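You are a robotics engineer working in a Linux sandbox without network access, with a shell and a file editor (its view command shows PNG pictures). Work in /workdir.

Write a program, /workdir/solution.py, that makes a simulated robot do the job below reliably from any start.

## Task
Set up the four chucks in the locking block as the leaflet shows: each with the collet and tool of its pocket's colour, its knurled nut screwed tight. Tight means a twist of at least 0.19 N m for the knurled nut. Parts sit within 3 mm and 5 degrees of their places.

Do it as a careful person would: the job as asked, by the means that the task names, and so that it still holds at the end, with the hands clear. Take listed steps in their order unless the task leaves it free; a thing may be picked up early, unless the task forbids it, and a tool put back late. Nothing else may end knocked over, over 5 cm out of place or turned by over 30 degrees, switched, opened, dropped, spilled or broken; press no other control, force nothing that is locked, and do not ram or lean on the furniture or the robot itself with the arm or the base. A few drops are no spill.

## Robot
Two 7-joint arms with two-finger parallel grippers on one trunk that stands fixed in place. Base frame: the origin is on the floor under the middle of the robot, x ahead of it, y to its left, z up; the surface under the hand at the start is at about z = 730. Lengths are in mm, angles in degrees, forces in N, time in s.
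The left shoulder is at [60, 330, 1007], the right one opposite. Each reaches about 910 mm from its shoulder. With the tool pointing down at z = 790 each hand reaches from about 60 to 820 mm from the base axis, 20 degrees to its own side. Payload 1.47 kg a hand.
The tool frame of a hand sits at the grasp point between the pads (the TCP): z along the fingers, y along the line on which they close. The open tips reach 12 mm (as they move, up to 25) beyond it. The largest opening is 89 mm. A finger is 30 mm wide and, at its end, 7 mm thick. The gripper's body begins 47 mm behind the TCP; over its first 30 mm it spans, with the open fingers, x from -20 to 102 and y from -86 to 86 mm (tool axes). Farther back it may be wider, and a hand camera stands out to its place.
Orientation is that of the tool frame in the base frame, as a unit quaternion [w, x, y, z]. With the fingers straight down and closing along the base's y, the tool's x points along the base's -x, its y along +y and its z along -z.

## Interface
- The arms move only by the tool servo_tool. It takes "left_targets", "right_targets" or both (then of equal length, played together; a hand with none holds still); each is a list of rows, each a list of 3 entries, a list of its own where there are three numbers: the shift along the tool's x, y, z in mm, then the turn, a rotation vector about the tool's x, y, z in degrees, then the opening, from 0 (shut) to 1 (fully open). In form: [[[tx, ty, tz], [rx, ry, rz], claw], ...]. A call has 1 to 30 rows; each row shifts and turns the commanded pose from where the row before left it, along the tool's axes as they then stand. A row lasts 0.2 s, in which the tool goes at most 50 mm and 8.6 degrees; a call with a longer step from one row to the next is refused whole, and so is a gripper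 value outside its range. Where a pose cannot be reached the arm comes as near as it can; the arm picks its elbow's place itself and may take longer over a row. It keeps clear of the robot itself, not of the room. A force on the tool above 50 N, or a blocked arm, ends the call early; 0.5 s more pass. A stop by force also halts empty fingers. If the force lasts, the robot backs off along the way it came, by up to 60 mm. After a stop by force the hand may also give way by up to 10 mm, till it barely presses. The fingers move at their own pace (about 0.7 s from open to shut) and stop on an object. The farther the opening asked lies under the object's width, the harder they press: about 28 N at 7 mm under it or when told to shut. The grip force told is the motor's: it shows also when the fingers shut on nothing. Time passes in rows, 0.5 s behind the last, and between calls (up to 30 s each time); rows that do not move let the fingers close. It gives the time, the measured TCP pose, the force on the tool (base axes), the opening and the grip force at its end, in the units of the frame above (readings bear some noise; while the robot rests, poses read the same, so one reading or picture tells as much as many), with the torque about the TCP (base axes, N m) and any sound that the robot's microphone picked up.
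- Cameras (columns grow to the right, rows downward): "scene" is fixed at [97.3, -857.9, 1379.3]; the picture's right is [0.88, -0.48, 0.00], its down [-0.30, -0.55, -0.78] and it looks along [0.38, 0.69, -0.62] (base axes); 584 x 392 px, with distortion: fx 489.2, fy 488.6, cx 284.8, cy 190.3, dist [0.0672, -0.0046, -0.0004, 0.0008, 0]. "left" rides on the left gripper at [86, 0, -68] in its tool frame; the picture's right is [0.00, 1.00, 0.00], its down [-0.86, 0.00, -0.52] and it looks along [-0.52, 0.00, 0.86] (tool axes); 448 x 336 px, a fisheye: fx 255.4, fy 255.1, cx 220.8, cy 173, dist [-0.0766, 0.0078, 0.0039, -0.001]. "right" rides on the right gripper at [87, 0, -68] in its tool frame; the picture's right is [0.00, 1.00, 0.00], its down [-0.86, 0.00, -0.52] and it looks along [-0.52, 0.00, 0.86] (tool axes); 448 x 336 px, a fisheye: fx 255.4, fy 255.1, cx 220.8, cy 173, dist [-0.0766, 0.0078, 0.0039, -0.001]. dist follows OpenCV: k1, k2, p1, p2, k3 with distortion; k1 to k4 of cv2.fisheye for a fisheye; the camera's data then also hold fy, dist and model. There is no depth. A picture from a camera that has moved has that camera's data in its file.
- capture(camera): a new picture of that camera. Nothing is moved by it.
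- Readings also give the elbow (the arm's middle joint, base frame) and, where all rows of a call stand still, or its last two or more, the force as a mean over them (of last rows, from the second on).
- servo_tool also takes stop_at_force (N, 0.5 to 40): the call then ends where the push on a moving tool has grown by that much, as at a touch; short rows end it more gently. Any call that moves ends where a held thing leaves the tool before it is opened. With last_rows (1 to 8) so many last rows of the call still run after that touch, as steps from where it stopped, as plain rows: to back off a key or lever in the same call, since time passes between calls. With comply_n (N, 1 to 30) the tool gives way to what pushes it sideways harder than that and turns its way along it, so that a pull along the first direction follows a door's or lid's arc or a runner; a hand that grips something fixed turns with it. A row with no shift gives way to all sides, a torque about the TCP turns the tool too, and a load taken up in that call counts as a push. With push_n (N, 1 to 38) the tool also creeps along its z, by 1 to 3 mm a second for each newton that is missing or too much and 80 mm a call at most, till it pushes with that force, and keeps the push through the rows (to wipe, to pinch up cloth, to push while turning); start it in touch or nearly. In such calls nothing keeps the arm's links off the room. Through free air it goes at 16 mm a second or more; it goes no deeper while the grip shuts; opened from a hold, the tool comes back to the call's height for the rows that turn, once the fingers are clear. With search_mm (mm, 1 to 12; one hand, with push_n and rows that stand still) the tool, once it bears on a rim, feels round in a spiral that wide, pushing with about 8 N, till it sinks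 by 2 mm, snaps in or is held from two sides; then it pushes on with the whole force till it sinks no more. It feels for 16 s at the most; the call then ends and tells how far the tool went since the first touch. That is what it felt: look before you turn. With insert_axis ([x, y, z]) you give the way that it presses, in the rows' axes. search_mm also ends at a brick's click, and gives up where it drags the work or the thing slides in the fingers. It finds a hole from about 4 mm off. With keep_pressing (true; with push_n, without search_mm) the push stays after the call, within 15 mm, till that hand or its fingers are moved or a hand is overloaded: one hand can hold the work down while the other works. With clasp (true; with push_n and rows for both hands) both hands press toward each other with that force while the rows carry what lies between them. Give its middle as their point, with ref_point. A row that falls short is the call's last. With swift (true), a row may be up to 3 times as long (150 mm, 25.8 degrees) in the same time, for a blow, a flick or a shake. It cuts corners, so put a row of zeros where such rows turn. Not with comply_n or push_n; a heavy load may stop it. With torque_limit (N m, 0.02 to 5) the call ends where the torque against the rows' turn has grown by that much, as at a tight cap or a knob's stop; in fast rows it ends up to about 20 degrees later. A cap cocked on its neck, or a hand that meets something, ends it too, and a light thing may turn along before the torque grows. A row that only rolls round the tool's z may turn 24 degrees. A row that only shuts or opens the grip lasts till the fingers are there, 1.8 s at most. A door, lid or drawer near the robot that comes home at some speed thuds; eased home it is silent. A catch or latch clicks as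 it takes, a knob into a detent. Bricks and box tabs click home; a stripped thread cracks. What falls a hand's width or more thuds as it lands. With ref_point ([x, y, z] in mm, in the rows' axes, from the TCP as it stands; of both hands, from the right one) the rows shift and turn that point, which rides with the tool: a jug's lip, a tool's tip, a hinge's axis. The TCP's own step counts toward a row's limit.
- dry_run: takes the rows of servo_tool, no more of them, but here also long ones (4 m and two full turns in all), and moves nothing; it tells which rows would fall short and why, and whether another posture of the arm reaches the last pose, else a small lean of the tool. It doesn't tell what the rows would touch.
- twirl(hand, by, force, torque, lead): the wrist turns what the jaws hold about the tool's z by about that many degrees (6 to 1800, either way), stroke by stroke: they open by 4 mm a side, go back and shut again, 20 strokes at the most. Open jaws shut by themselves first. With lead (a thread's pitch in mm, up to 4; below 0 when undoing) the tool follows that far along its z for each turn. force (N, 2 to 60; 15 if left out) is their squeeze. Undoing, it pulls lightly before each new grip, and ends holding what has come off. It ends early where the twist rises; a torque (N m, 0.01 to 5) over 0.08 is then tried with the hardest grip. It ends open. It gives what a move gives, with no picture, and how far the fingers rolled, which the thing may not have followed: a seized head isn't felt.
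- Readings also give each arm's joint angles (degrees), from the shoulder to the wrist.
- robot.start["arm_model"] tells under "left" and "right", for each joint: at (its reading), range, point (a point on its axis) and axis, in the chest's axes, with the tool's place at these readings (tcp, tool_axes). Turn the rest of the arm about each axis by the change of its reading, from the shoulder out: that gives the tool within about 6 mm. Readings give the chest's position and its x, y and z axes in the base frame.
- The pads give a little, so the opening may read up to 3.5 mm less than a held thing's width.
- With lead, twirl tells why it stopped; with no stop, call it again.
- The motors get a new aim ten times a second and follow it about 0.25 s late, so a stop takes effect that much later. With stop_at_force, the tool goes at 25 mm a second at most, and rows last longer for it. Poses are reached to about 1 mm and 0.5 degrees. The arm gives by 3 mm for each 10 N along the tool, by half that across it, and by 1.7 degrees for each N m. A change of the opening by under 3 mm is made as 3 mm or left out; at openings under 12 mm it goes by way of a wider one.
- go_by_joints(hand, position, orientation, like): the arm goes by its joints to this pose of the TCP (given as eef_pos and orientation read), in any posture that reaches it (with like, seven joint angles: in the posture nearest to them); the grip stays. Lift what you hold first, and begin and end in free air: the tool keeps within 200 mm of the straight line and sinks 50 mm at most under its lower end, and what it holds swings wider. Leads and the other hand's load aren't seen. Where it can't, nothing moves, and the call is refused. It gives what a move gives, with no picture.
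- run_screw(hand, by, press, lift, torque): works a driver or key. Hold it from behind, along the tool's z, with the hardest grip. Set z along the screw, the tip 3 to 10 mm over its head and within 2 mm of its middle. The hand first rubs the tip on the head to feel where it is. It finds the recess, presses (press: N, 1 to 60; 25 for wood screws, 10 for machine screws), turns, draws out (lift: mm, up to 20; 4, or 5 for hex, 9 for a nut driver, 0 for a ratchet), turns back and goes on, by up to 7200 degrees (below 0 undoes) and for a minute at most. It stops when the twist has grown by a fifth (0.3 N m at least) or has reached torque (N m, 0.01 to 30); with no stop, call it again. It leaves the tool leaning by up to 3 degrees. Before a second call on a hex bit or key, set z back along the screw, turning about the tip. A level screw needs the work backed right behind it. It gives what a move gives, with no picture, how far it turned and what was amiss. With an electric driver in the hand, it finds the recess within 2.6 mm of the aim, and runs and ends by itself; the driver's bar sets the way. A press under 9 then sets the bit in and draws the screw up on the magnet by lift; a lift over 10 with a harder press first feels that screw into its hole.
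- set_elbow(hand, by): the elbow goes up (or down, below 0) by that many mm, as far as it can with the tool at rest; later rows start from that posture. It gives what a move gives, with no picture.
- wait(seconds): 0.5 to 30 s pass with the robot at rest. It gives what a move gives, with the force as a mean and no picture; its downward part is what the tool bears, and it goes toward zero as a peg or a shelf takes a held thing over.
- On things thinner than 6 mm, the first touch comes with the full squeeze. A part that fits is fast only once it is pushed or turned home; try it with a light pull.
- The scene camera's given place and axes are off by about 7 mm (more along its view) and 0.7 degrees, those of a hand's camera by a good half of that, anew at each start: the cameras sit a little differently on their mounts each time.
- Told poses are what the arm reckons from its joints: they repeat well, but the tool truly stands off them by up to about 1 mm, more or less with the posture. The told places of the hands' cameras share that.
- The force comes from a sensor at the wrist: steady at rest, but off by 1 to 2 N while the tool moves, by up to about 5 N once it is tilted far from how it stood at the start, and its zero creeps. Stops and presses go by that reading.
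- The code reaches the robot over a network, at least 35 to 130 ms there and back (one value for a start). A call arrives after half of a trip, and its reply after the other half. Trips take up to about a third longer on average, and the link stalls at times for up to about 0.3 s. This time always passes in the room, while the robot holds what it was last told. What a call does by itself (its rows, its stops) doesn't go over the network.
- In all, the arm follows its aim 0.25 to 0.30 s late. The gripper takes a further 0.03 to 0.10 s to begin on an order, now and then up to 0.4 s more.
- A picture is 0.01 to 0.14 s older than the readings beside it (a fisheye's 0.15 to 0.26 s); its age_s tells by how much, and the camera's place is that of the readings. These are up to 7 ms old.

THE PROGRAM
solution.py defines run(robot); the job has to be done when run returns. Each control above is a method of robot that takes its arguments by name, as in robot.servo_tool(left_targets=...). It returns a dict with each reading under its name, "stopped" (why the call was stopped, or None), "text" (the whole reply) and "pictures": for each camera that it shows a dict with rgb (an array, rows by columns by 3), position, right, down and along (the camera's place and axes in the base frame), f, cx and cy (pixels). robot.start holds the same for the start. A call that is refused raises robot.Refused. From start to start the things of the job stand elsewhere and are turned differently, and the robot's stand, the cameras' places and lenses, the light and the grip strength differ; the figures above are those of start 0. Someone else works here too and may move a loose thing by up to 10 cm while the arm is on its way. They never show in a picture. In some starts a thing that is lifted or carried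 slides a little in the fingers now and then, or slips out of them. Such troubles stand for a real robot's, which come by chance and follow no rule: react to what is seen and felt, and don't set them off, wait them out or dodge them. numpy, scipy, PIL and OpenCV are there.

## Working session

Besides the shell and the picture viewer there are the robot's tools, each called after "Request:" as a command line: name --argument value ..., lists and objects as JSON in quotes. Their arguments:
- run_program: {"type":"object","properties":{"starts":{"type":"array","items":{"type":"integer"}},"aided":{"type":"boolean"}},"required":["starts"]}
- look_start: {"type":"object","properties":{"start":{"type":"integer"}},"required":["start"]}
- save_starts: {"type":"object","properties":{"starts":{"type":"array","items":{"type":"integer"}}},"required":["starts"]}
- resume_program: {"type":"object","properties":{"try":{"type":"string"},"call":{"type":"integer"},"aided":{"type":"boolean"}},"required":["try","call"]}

Start 0 reads:
time_s: 0.0
left_eef_pos: [440.1, 143.1, 1010.4]
left_orientation: [0.0, 0.001, 1.0, 0.0]
left_contact_force: [0.0, 0.0, 0.0]
left_ft_torque: [0.0, 0.0, 0.0]
left_width: 88.8
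left_grip_force: 0.1
left_joint angles: [40.0, -10.5, -12.8, 120.7, -2.5, 69.6, -151.8]
left_elbow: [65.1, 340.9, 1303.8]
right_eef_pos: [409.5, -215.1, 1032.6]
right_orientation: [0.001, 0.001, 1.0, 0.0]
right_contact_force: [0.0, 0.0, 0.0]
right_ft_torque: [0.0, 0.0, 0.0]
right_width: 88.8
right_grip_force: 0.0
right_joint angles: [79.1, -35.4, -47.3, 126.2, -25.7, 80.5, -137.8]
right_elbow: [71.2, -476.0, 1266.0]
chest position: [-0.1, -0.1, 1007.0]
chest axes: [[1.0, -0.0004, 0.0], [0.0004, 1.0, 0.0], [0.0, 0.0, 1.0]]
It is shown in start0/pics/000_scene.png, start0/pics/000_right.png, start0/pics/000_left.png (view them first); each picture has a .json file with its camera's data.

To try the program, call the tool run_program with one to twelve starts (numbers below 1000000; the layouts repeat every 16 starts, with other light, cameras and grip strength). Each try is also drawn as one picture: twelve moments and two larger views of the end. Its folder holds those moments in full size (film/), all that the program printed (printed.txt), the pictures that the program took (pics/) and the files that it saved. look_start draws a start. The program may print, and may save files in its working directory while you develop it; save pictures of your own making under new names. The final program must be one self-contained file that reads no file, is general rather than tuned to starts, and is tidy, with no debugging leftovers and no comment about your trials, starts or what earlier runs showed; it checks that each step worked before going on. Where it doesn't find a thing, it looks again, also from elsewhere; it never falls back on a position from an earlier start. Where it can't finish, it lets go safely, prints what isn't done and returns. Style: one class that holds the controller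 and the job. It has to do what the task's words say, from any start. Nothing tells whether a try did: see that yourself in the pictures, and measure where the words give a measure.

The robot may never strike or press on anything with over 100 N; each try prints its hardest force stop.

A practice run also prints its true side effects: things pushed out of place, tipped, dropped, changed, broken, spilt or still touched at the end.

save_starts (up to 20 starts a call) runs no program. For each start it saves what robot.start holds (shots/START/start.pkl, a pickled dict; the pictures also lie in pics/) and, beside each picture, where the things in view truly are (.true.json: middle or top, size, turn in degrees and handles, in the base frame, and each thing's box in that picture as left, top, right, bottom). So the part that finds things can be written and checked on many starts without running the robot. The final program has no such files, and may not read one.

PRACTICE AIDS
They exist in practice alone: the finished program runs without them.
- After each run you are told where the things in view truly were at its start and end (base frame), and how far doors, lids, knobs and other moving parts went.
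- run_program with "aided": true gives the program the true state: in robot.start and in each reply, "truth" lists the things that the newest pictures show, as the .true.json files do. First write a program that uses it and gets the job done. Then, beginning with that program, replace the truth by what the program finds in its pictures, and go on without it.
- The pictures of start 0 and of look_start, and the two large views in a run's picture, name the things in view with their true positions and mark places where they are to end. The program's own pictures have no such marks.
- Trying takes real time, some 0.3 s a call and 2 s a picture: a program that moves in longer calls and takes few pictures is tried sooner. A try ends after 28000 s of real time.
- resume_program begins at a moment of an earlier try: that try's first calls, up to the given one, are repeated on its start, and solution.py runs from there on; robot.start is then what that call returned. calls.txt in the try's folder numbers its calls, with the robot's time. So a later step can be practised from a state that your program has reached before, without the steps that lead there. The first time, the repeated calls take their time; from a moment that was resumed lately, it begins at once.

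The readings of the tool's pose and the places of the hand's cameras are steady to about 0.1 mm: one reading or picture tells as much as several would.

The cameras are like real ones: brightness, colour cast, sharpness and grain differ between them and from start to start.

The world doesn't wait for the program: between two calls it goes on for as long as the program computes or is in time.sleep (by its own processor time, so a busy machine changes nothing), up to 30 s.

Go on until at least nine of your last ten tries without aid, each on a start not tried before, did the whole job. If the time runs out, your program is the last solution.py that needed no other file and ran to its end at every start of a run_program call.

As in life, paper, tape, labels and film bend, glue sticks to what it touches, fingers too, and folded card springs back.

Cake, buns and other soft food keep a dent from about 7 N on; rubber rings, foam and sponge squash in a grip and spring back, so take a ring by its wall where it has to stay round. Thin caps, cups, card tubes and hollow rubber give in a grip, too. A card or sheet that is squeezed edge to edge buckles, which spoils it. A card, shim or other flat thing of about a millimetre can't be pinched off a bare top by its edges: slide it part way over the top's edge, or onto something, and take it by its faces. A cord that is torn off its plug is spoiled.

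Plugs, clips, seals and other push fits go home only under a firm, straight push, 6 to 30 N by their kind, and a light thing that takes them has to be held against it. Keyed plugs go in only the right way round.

```bash
cd /workdir; ls -laR . | head -50; cat start0/pics/*.json; nproc; free -g; python3 -c "import sys,cv2,scipy,numpy;print(sys.version,cv2.__version__,scipy.__version__,numpy.__version__)"
```

```text
.:
total 16
drwxr-xr-x  4 agent agent 4096 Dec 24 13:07 .
drwxr-xr-x 22 root  root  4096 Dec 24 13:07 ..
drwxr-xr-x  2 agent agent 4096 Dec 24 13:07 pics
drwxr-xr-x  3 agent agent 4096 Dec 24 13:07 start0

./pics:
total 8
drwxr-xr-x 2 agent agent 4096 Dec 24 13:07 .
drwxr-xr-x 4 agent agent 4096 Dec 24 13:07 ..

./start0:
total 12
drwxr-xr-x 3 agent agent 4096 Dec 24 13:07 .
drwxr-xr-x 4 agent agent 4096 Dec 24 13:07 ..
drwxr-xr-x 2 agent agent 4096 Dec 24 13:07 pics

./start0/pics:
total 840
drwxr-xr-x 2 agent agent   4096 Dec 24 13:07 .
drwxr-xr-x 3 agent agent   4096 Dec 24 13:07 ..
-rw-r--r-- 1 agent agent    269 Jan  1  1970 000_left.json
-rw-r--r-- 1 agent agent 223079 Jan  1  1970 000_left.png
-rw-r--r-- 1 agent agent    266 Jan  1  1970 000_right.json
-rw-r--r-- 1 agent agent 259823 Jan  1  1970 000_right.png
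-rw-r--r-- 1 agent agent    273 Jan  1  1970 000_scene.json
-rw-r--r-- 1 agent agent 349390 Jan  1  1970 000_scene.png
{"position": [353.3, 143.1, 1079.1], "right": [0.0007, 1.0, 0.0019], "down": [0.8568, -0.0016, 0.5157], "along": [0.5157, 0.0013, -0.8568], "f": 255.4, "cx": 220.8, "cy": 173.0, "fy": 255.1, "dist": [-0.0766, 0.0078, 0.0039, -0.001], "model": "fisheye", "age_s": 0.158}{"position": [323.1, -215.8, 1100.7], "right": [0.0012, 1.0, 0.0018], "down": [0.8554, -0.002, 0.518], "along": [0.518, 0.001, -0.8554], "f": 255.4, "cx": 220.8, "cy": 173.0, "fy": 255.1, "dist": [-0.0766, 0.0078, 0.0039, -0.001], "model": "fisheye", "age_s": 0.171}{"position": [97.3, -857.9, 1379.3], "right": [0.8778, -0.479, 0.0], "down": [-0.2975, -0.5452, -0.7838], "along": [0.3754, 0.688, -0.6211], "f": 489.2, "cx": 284.8, "cy": 190.3, "fy": 488.6, "dist": [0.0672, -0.0046, -0.0004, 0.0008, 0], "model": "radial", "age_s": 0.046}2
               total        used        free      shared  buff/cache   available
Mem:               3           0           3           0           0           3
Swap:              0           0           0
3.13.15 (main, Aug  5 2026, 12:25:43) [GCC 15.3.0] 4.12.0 1.16.1 2.3.5
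```

View /workdir/start0/pics/000_scene.png

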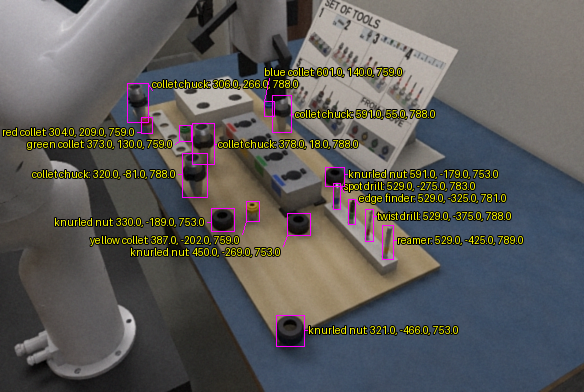

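View /workdir/start0/pics/000_right.png

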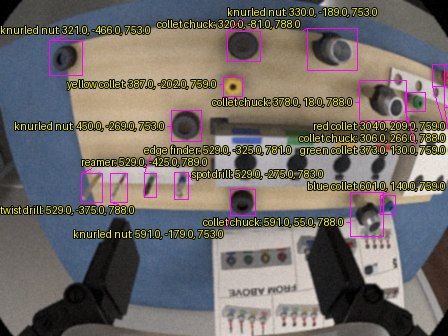

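View /workdir/start0/pics/000_left.png

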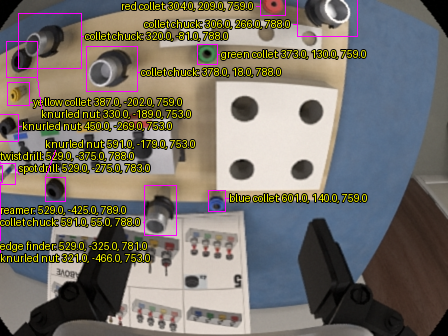

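Request:
save_starts --starts '[0,1,2,3,4,5,6,7,8,9,10,11,12,13,14,15]'

```text
shots/0: start.pkl, pics/000_scene.true.json, pics/000_right.true.json, pics/000_left.true.json
shots/1: start.pkl, pics/000_scene.true.json, pics/000_right.true.json, pics/000_left.true.json
shots/2: start.pkl, pics/000_scene.true.json, pics/000_right.true.json, pics/000_left.true.json
shots/3: start.pkl, pics/000_scene.true.json, pics/000_right.true.json, pics/000_left.true.json
shots/4: start.pkl, pics/000_scene.true.json, pics/000_right.true.json, pics/000_left.true.json
shots/5: start.pkl, pics/000_scene.true.json, pics/000_right.true.json, pics/000_left.true.json
shots/6: start.pkl, pics/000_scene.true.json, pics/000_right.true.json, pics/000_left.true.json
shots/7: start.pkl, pics/000_scene.true.json, pics/000_right.true.json, pics/000_left.true.json
shots/8: start.pkl, pics/000_scene.true.json, pics/000_right.true.json, pics/000_left.true.json
shots/9: start.pkl, pics/000_scene.true.json, pics/000_right.true.json, pics/000_left.true.json
shots/10: start.pkl, pics/000_scene.true.json, pics/000_right.true.json, pics/000_left.true.json
shots/11: start.pkl, pics/000_scene.true.json, pics/000_right.true.json, pics/000_left.true.json
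shots/12: start.pkl, pics/000_scene.true.json, pics/000_right.true.json, pics/000_left.true.json
shots/13: start.pkl, pics/000_scene.true.json, pics/000_right.true.json, pics/000_left.true.json
shots/14: start.pkl, pics/000_scene.true.json, pics/000_right.true.json, pics/000_left.true.json
shots/15: start.pkl, pics/000_scene.true.json, pics/000_right.true.json, pics/000_left.true.json
```

Request:
look_start --start 1

```text
time_s: 0.0
left_eef_pos: [429.3, 172.2, 1001.5]
left_orientation: [-0.002, 0.0, 1.0, 0.0]
left_contact_force: [0.0, 0.0, 0.0]
left_ft_torque: [0.0, 0.0, 0.0]
left_width: 88.9
left_grip_force: 0.1
left_joint angles: [38.9, -14.7, -14.4, 126.0, -3.8, 68.4, -153.6]
left_elbow: [49.0, 355.9, 1303.1]
right_eef_pos: [398.3, -237.1, 1110.1]
right_orientation: [0.003, 0.001, 1.0, 0.0]
right_contact_force: [0.0, 0.0, 0.0]
right_ft_torque: [0.0, 0.0, 0.0]
right_width: 88.9
right_grip_force: 0.0
right_joint angles: [77.8, -37.6, -41.9, 115.6, -24.3, 93.6, -139.3]
right_elbow: [63.0, -482.0, 1263.1]
chest position: [-0.0, 0.1, 1007.0]
chest axes: [[1.0, -0.0004, 0.0], [0.0004, 1.0, 0.0], [0.0, 0.0, 1.0]]
pictures: runs/002_start1/pics/000_scene.png, runs/002_start1/pics/000_right.png, runs/002_start1/pics/000_left.png
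```

```bash
cd /workdir; ls shots/0 shots/0/pics; python3 -c "
import json
for c in ['scene','right','left']:
    d=json.load(open(f'shots/0/pics/000_{c}.true.json'))
    print(c, type(d))
    for x in (d if isinstance(d,list) else d.items()): print(x)
"; python3 -c "
import pickle
d=pickle.load(open('/workdir/shots/0/start.pkl','rb'))
for k,v in d.items():
    if k=='pictures':
        for c,p in v.items(): print(c,{a:(b if a!='rgb' else b.shape) for a,b in p.items()})
    else: print(k,repr(v))
"
```

```text
shots/0:
pics
start.pkl

shots/0/pics:
000_left.json
000_left.png
000_left.true.json
000_right.json
000_right.png
000_right.true.json
000_scene.json
000_scene.png
000_scene.true.json
scene <class 'dict'>
('time_s', 0.0)
('things', [{'name': 'collet chuck', 'centre': [378.0, 18.0, 788.0], 'size': [46.0, 43.0, 92.0], 'yaw': -18.0, 'tilt': 0, 'foot_top_z': [742.0, 834.0], 'box': [192, 123, 214, 164]}, {'name': 'red collet', 'centre': [304.0, 209.0, 759.0], 'size': [25.0, 25.0, 34.0], 'yaw': 66.0, 'tilt': 0, 'foot_top_z': [742.0, 776.0], 'box': [141, 117, 152, 133]}, {'name': 'twist drill', 'centre': [529.0, -375.0, 788.0], 'size': [6.0, 6.0, 92.0], 'yaw': -90.0, 'tilt': 0, 'foot_top_z': [742.0, 834.0], 'box': [365, 209, 373, 241]}, {'name': 'collet chuck', 'centre': [306.0, 266.0, 788.0], 'size': [46.0, 43.0, 92.0], 'yaw': 93.0, 'tilt': 0, 'foot_top_z': [742.0, 834.0], 'box': [127, 83, 148, 122]}, {'name': 'yellow collet', 'centre': [387.0, -202.0, 759.0], 'size': [25.0, 25.0, 34.0], 'yaw': 56.0, 'tilt': 0, 'foot_top_z': [742.0, 776.0], 'box': [246, 201, 259, 221]}, {'name': 'reamer', 'centre': [529.0, -425.0, 789.0], 'size': [8.0, 8.0, 94.0], 'yaw': -90.0, 'tilt': 0, 'foot_top_z': [742.0, 836.0], 'box': [382, 225, 393, 259]}, {'name': 'collet chuck', 'centre': [320.0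, -81.0, 788.0], 'size': [46.0, 43.0, 92.0], 'yaw': 142.0, 'tilt': 0, 'foot_top_z': [742.0, 834.0], 'box': [182, 153, 207, 197]}, {'name': 'green collet', 'centre': [373.0, 130.0, 759.0], 'size': [25.0, 25.0, 34.0], 'yaw': -14.0, 'tilt': 0, 'foot_top_z': [742.0, 776.0], 'box': [179, 125, 191, 141]}, {'name': 'edge finder', 'centre': [529.0, -325.0, 781.0], 'size': [10.0, 10.0, 78.0], 'yaw': -90.0, 'tilt': 0, 'foot_top_z': [742.0, 820.0], 'box': [348, 199, 355, 224]}, {'name': 'collet chuck', 'centre': [591.0, 55.0, 788.0], 'size': [46.0, 43.0, 92.0], 'yaw': 125.0, 'tilt': 0, 'foot_top_z': [742.0, 834.0], 'box': [272, 95, 291, 132]}, {'name': 'blue collet', 'centre': [601.0, 140.0, 759.0], 'size': [25.0, 25.0, 34.0], 'yaw': 23.0, 'tilt': 0, 'foot_top_z': [742.0, 776.0], 'box': [264, 101, 274, 116]}, {'name': 'spot drill', 'centre': [529.0, -275.0, 783.0], 'size': [12.0, 12.0, 82.0], 'yaw': -90.0, 'tilt': 0, 'foot_top_z': [742.0, 824.0], 'box': [333, 183, 340, 209]}, {'name': 'knurled nut', 'centre': [330.0, -189.0, 753.0], 'size': [42.0, 42.0, 22.0], 'yaw': 13.0, 'tilt': 0, 'foot_top_z': [742.0, 764.0], 'box': [211, 208, 234, 231]}, {'name': 'knurled nut', 'centre': [591.0, -179.0, 753.0], 'size': [42.0, 42.0, 22.0], 'yaw': -54.0, 'tilt': 0, 'foot_top_z': [742.0, 764.0], 'box': [325, 167, 344, 186]}, {'name': 'knurled nut', 'centre': [321.0, -466.0, 753.0], 'size': [42.0, 42.0, 22.0], 'yaw': -29.0, 'tilt': 0, 'foot_top_z': [742.0, 764.0], 'box': [276, 315, 304, 346]}, {'name': 'knurled nut', 'centre': [450.0, -269.0, 753.0], 'size': [42.0, 42.0, 22.0], 'yaw': 124.0, 'tilt': 0, 'foot_top_z': [742.0, 764.0], 'box': [287, 213, 310, 235]}])
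right <class 'dict'>
('time_s', 0.0)
('things', [{'name': 'collet chuck', 'centre': [378.0, 18.0, 788.0], 'size': [46.0, 43.0, 92.0], 'yaw': -18.0, 'tilt': 0, 'foot_top_z': [742.0, 834.0], 'box': [359, 80, 406, 120]}, {'name': 'red collet', 'centre': [304.0, 209.0, 759.0], 'size': [25.0, 25.0, 34.0], 'yaw': 66.0, 'tilt': 0, 'foot_top_z': [742.0, 776.0], 'box': [432, 64, 453, 86]}, {'name': 'twist drill', 'centre': [529.0, -375.0, 788.0], 'size': [6.0, 6.0, 92.0], 'yaw': -90.0, 'tilt': 0, 'foot_top_z': [742.0, 834.0], 'box': [110, 173, 127, 202]}, {'name': 'collet chuck', 'centre': [306.0, 266.0, 788.0], 'size': [46.0, 43.0, 92.0], 'yaw': 93.0, 'tilt': 0, 'foot_top_z': [742.0, 834.0], 'box': [444, 64, 481, 107]}, {'name': 'yellow collet', 'centre': [387.0, -202.0, 759.0], 'size': [25.0, 25.0, 34.0], 'yaw': 56.0, 'tilt': 0, 'foot_top_z': [742.0, 776.0], 'box': [223, 77, 242, 96]}, {'name': 'reamer', 'centre': [529.0, -425.0, 789.0], 'size': [8.0, 8.0, 94.0], 'yaw': -90.0, 'tilt': 0, 'foot_top_z': [742.0, 836.0], 'box': [81, 173, 102, 202]}, {'name': 'collet chuck', 'centre': [320.0, -81.0, 788.0], 'size': [46.0, 43.0, 92.0], 'yaw': 142.0, 'tilt': 0, 'foot_top_z': [742.0, 834.0], 'box': [307, 28, 357, 70]}, {'name': 'green collet', 'centre': [373.0, 130.0, 759.0], 'size': [25.0, 25.0, 34.0], 'yaw': -14.0, 'tilt': 0, 'foot_top_z': [742.0, 776.0], 'box': [405, 92, 425, 111]}, {'name': 'edge finder', 'centre': [529.0, -325.0, 781.0], 'size': [10.0, 10.0, 78.0], 'yaw': -90.0, 'tilt': 0, 'foot_top_z': [742.0, 820.0], 'box': [144, 173, 156, 197]}, {'name': 'collet chuck', 'centre': [591.0, 55.0, 788.0], 'size': [46.0, 43.0, 92.0], 'yaw': 125.0, 'tilt': 0, 'foot_top_z': [742.0, 834.0], 'box': [350, 192, 383, 236]}, {'name': 'blue collet', 'centre': [601.0, 140.0, 759.0], 'size': [25.0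, 25.0, 34.0], 'yaw': 23.0, 'tilt': 0, 'foot_top_z': [742.0, 776.0], 'box': [380, 195, 395, 214]}, {'name': 'spot drill', 'centre': [529.0, -275.0, 783.0], 'size': [12.0, 12.0, 82.0], 'yaw': -90.0, 'tilt': 0, 'foot_top_z': [742.0, 824.0], 'box': [174, 172, 188, 199]}, {'name': 'knurled nut', 'centre': [330.0, -189.0, 753.0], 'size': [42.0, 42.0, 22.0], 'yaw': 13.0, 'tilt': 0, 'foot_top_z': [742.0, 764.0], 'box': [227, 31, 260, 61]}, {'name': 'knurled nut', 'centre': [591.0, -179.0, 753.0], 'size': [42.0, 42.0, 22.0], 'yaw': -54.0, 'tilt': 0, 'foot_top_z': [742.0, 764.0], 'box': [230, 189, 255, 215]}, {'name': 'knurled nut', 'centre': [321.0, -466.0, 753.0], 'size': [42.0, 42.0, 22.0], 'yaw': -29.0, 'tilt': 0, 'foot_top_z': [742.0, 764.0], 'box': [49, 40, 82, 75]}, {'name': 'knurled nut', 'centre': [450.0, -269.0, 753.0], 'size': [42.0, 42.0, 22.0], 'yaw': 124.0, 'tilt': 0, 'foot_top_z': [742.0, 764.0], 'box': [171, 110, 201, 141]}])
left <class 'dict'>
('time_s', 0.0)
('things', [{'name': 'collet chuck', 'centre': [378.0, 18.0, 788.0], 'size': [46.0, 43.0, 92.0], 'yaw': -18.0, 'tilt': 0, 'foot_top_z': [742.0, 834.0], 'box': [86, 46, 137, 91]}, {'name': 'red collet', 'centre': [304.0, 209.0, 759.0], 'size': [25.0, 25.0, 34.0], 'yaw': 66.0, 'tilt': 0, 'foot_top_z': [742.0, 776.0], 'box': [260, -6, 285, 15]}, {'name': 'twist drill', 'centre': [529.0, -375.0, 788.0], 'size': [6.0, 6.0, 92.0], 'yaw': -90.0, 'tilt': 0, 'foot_top_z': [742.0, 834.0], 'box': [-26, 166, -9, 185]}, {'name': 'collet chuck', 'centre': [306.0, 266.0, 788.0], 'size': [46.0, 43.0, 92.0], 'yaw': 93.0, 'tilt': 0, 'foot_top_z': [742.0, 834.0], 'box': [297, -12, 357, 36]}, {'name': 'yellow collet', 'centre': [387.0, -202.0, 759.0], 'size': [25.0, 25.0, 34.0], 'yaw': 56.0, 'tilt': 0, 'foot_top_z': [742.0, 776.0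], 'box': [7, 82, 29, 105]}, {'name': 'reamer', 'centre': [529.0, -425.0, 789.0], 'size': [8.0, 8.0, 94.0], 'yaw': -90.0, 'tilt': 0, 'foot_top_z': [742.0, 836.0], 'box': [-36, 166, -17, 186]}, {'name': 'collet chuck', 'centre': [320.0, -81.0, 788.0], 'size': [46.0, 43.0, 92.0], 'yaw': 142.0, 'tilt': 0, 'foot_top_z': [742.0, 834.0], 'box': [18, 13, 81, 68]}, {'name': 'green collet', 'centre': [373.0, 130.0, 759.0], 'size': [25.0, 25.0, 34.0], 'yaw': -14.0, 'tilt': 0, 'foot_top_z': [742.0, 776.0], 'box': [197, 44, 217, 64]}, {'name': 'edge finder', 'centre': [529.0, -325.0, 781.0], 'size': [10.0, 10.0, 78.0], 'yaw': -90.0, 'tilt': 0, 'foot_top_z': [742.0, 820.0], 'box': [-14, 165, 2, 182]}, {'name': 'collet chuck', 'centre': [591.0, 55.0, 788.0], 'size': [46.0, 43.0, 92.0], 'yaw': 125.0, 'tilt': 0, 'foot_top_z': [742.0, 834.0], 'box': [144, 185, 176, 235]}, {'name': 'blue collet', 'centre': [601.0, 140.0, 759.0], 'size': [25.0, 25.0, 34.0], 'yaw': 23.0, 'tilt': 0, 'foot_top_z': [742.0, 776.0], 'box': [208, 190, 225, 211]}, {'name': 'spot drill', 'centre': [529.0, -275.0, 783.0], 'size': [12.0, 12.0, 82.0], 'yaw': -90.0, 'tilt': 0, 'foot_top_z': [742.0, 824.0], 'box': [-3, 163, 15, 184]}, {'name': 'knurled nut', 'centre': [330.0, -189.0, 753.0], 'size': [42.0, 42.0, 22.0], 'yaw': 13.0, 'tilt': 0, 'foot_top_z': [742.0, 764.0], 'box': [6, 41, 37, 77]}, {'name': 'knurled nut', 'centre': [591.0, -179.0, 753.0], 'size': [42.0, 42.0, 22.0], 'yaw': -54.0, 'tilt': 0, 'foot_top_z': [742.0, 764.0], 'box': [45, 177, 65, 201]}, {'name': 'knurled nut', 'centre': [321.0, -466.0, 753.0], 'size': [42.0, 42.0, 22.0], 'yaw': -29.0, 'tilt': 0, 'foot_top_z': [742.0, 764.0], 'box': [-38, 86, -35, 95]}, {'name': 'knurled nut', 'centre': [450.0, -269.0, 753.0], 'size': [42.0, 42.0, 22.0], 'yaw':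 124.0, 'tilt': 0, 'foot_top_z': [742.0, 764.0], 'box': [-2, 114, 18, 141]}])
stopped None
text 'time_s: 0.0\nleft_eef_pos: [440.1, 143.1, 1010.4]\nleft_orientation: [0.0, 0.001, 1.0, 0.0]\nleft_contact_force: [0.0, 0.0, 0.0]\nleft_ft_torque: [0.0, 0.0, 0.0]\nleft_width: 88.8\nleft_grip_force: 0.1\nleft_joint angles: [40.0, -10.5, -12.8, 120.7, -2.5, 69.6, -151.8]\nleft_elbow: [65.1, 340.9, 1303.8]\nright_eef_pos: [409.5, -215.1, 1032.6]\nright_orientation: [0.001, 0.001, 1.0, 0.0]\nright_contact_force: [0.0, 0.0, 0.0]\nright_ft_torque: [0.0, 0.0, 0.0]\nright_width: 88.8\nright_grip_force: 0.0\nright_joint angles: [79.1, -35.4, -47.3, 126.2, -25.7, 80.5, -137.8]\nright_elbow: [71.2, -476.0, 1266.0]\nchest position: [-0.1, -0.1, 1007.0]\nchest axes: [[1.0, -0.0004, 0.0], [0.0004, 1.0, 0.0], [0.0, 0.0, 1.0]]'
time_s 0.0
left_eef_pos [440.1, 143.1, 1010.4]
left_orientation [0.0, 0.001, 1.0, 0.0]
left_contact_force [0.0, 0.0, 0.0]
left_ft_torque [0.0, 0.0, 0.0]
left_width 88.8
left_grip_force 0.1
left_joint angles [40.0, -10.5, -12.8, 120.7, -2.5, 69.6, -151.8]
left_elbow [65.1, 340.9, 1303.8]
right_eef_pos [409.5, -215.1, 1032.6]
right_orientation [0.001, 0.001, 1.0, 0.0]
right_contact_force [0.0, 0.0, 0.0]
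right_ft_torque [0.0, 0.0, 0.0]
right_width 88.8
right_grip_force 0.0
right_joint angles [79.1, -35.4, -47.3, 126.2, -25.7, 80.5, -137.8]
right_elbow [71.2, -476.0, 1266.0]
chest position [-0.1, -0.1, 1007.0]
chest axes [[1.0, -0.0004, 0.0], [0.0004, 1.0, 0.0], [0.0, 0.0, 1.0]]
scene {'position': array([  97.3, -857.9, 1379.3]), 'right': array([ 0.8778, -0.479 ,  0.    ]), 'down': array([-0.2975, -0.5452, -0.7838]), 'along': array([ 0.3754,  0.688 , -0.6211]), 'f': 489.2, 'cx': 284.8, 'cy': 190.3, 'fy': 488.6, 'dist': array([ 0.0672, -0.0046, -0.0004,  0.0008,  0.    ]), 'model': 'radial', 'age_s': 0.046, 'rgb': (392, 584, 3)}
right {'position': array([ 323.1, -215.8, 1100.7]), 'right': array([0.0012, 1.    , 0.0018]), 'down': array([ 0.8554, -0.002 ,  0.518 ]), 'along': array([ 0.518 ,  0.001 , -0.8554]), 'f': 255.4, 'cx': 220.8, 'cy': 173.0, 'fy': 255.1, 'dist': array([-0.0766,  0.0078,  0.0039, -0.001 ]), 'model': 'fisheye', 'age_s': 0.171, 'rgb': (336, 448, 3)}
left {'position': array([ 353.3,  143.1, 1079.1]), 'right': array([7.0e-04, 1.0e+00, 1.9e-03]), 'down': array([ 0.8568, -0.0016,  0.5157]), 'along': array([ 0.5157,  0.0013, -0.8568]), 'f': 255.4, 'cx': 220.8, 'cy': 173.0, 'fy': 255.1, 'dist': array([-0.0766,  0.0078,  0.0039, -0.001 ]), 'model': 'fisheye', 'age_s': 0.158, 'rgb': (336, 448, 3)}
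arm_model {'left': {'at': [40.02, -10.48, -12.82, 120.69, -2.49, 69.61, -151.75], 'range': [[-175.0, 175.0], [-116.0, 118.0], [-175.0, 175.0], [-3.0, 181.0], [-175.0, 175.0], [-95.0, 178.0], [-175.0, 175.0]], 'point': [[60.0, 330.0, 0.0], [60.0, 330.0, 0.0], [19.2, 364.3, 288.1], [65.2, 340.8, 297.4], [373.3, 179.0, 250.3], [373.3, 179.0, 250.3], [440.1, 143.0, 153.2]], 'axis': [[0.0, 0.0, -1.0], [0.6431, 0.7658, 0.0], [0.1392, -0.1169, -0.9833], [0.4599, 0.8871, -0.0404], [-0.8252, 0.4437, 0.3494], [0.4737, 0.8807, 0.0003], [0.0008, -0.0008, 1.0]], 'slides': [False, False, False, False, False, False, False], 'tcp': [440.0, 143.2, 3.4], 'tool_axes': [[-1.0, 0.0005, 0.0008], [0.0005, 1.0, 0.0008], [-0.0008, 0.0008, -1.0]]}, 'right': {'at': [79.11, -35.43, -47.32, 126.18, -25.66, 80.48, -137.83], 'range': [[-175.0, 175.0], [-116.0, 118.0], [-175.0, 175.0], [-3.0, 181.0], [-175.0, 175.0], [-95.0, 178.0], [-175.0, 175.0]], 'point': [[60.0, -330.0, 0.0], [60.0, -330.0, 0.0], [27.9, -496.8, 238.7], [71.3, -475.6, 259.4], [352.8, -266.1, 272.2], [352.8, -266.1, 272.2], [409.4, -215.1, 175.4]], 'axis': [[0.0, 0.0, 1.0], [-0.982, 0.189, 0.0], [-0.1096, -0.5693, 0.8148], [-0.5525, 0.7163, 0.4262], [0.7316, 0.6617, -0.1638], [-0.6709, 0.7415, -0.0011], [0.002, 0.0003, -1.0]], 'slides': [False, False, False, False, False, False, False], 'tcp': [409.6, -215.1, 25.6], 'tool_axes': [[-1.0, 0.0006, -0.002], [0.0006, 1.0, 0.0003], [0.002, 0.0003, -1.0]]}}
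```

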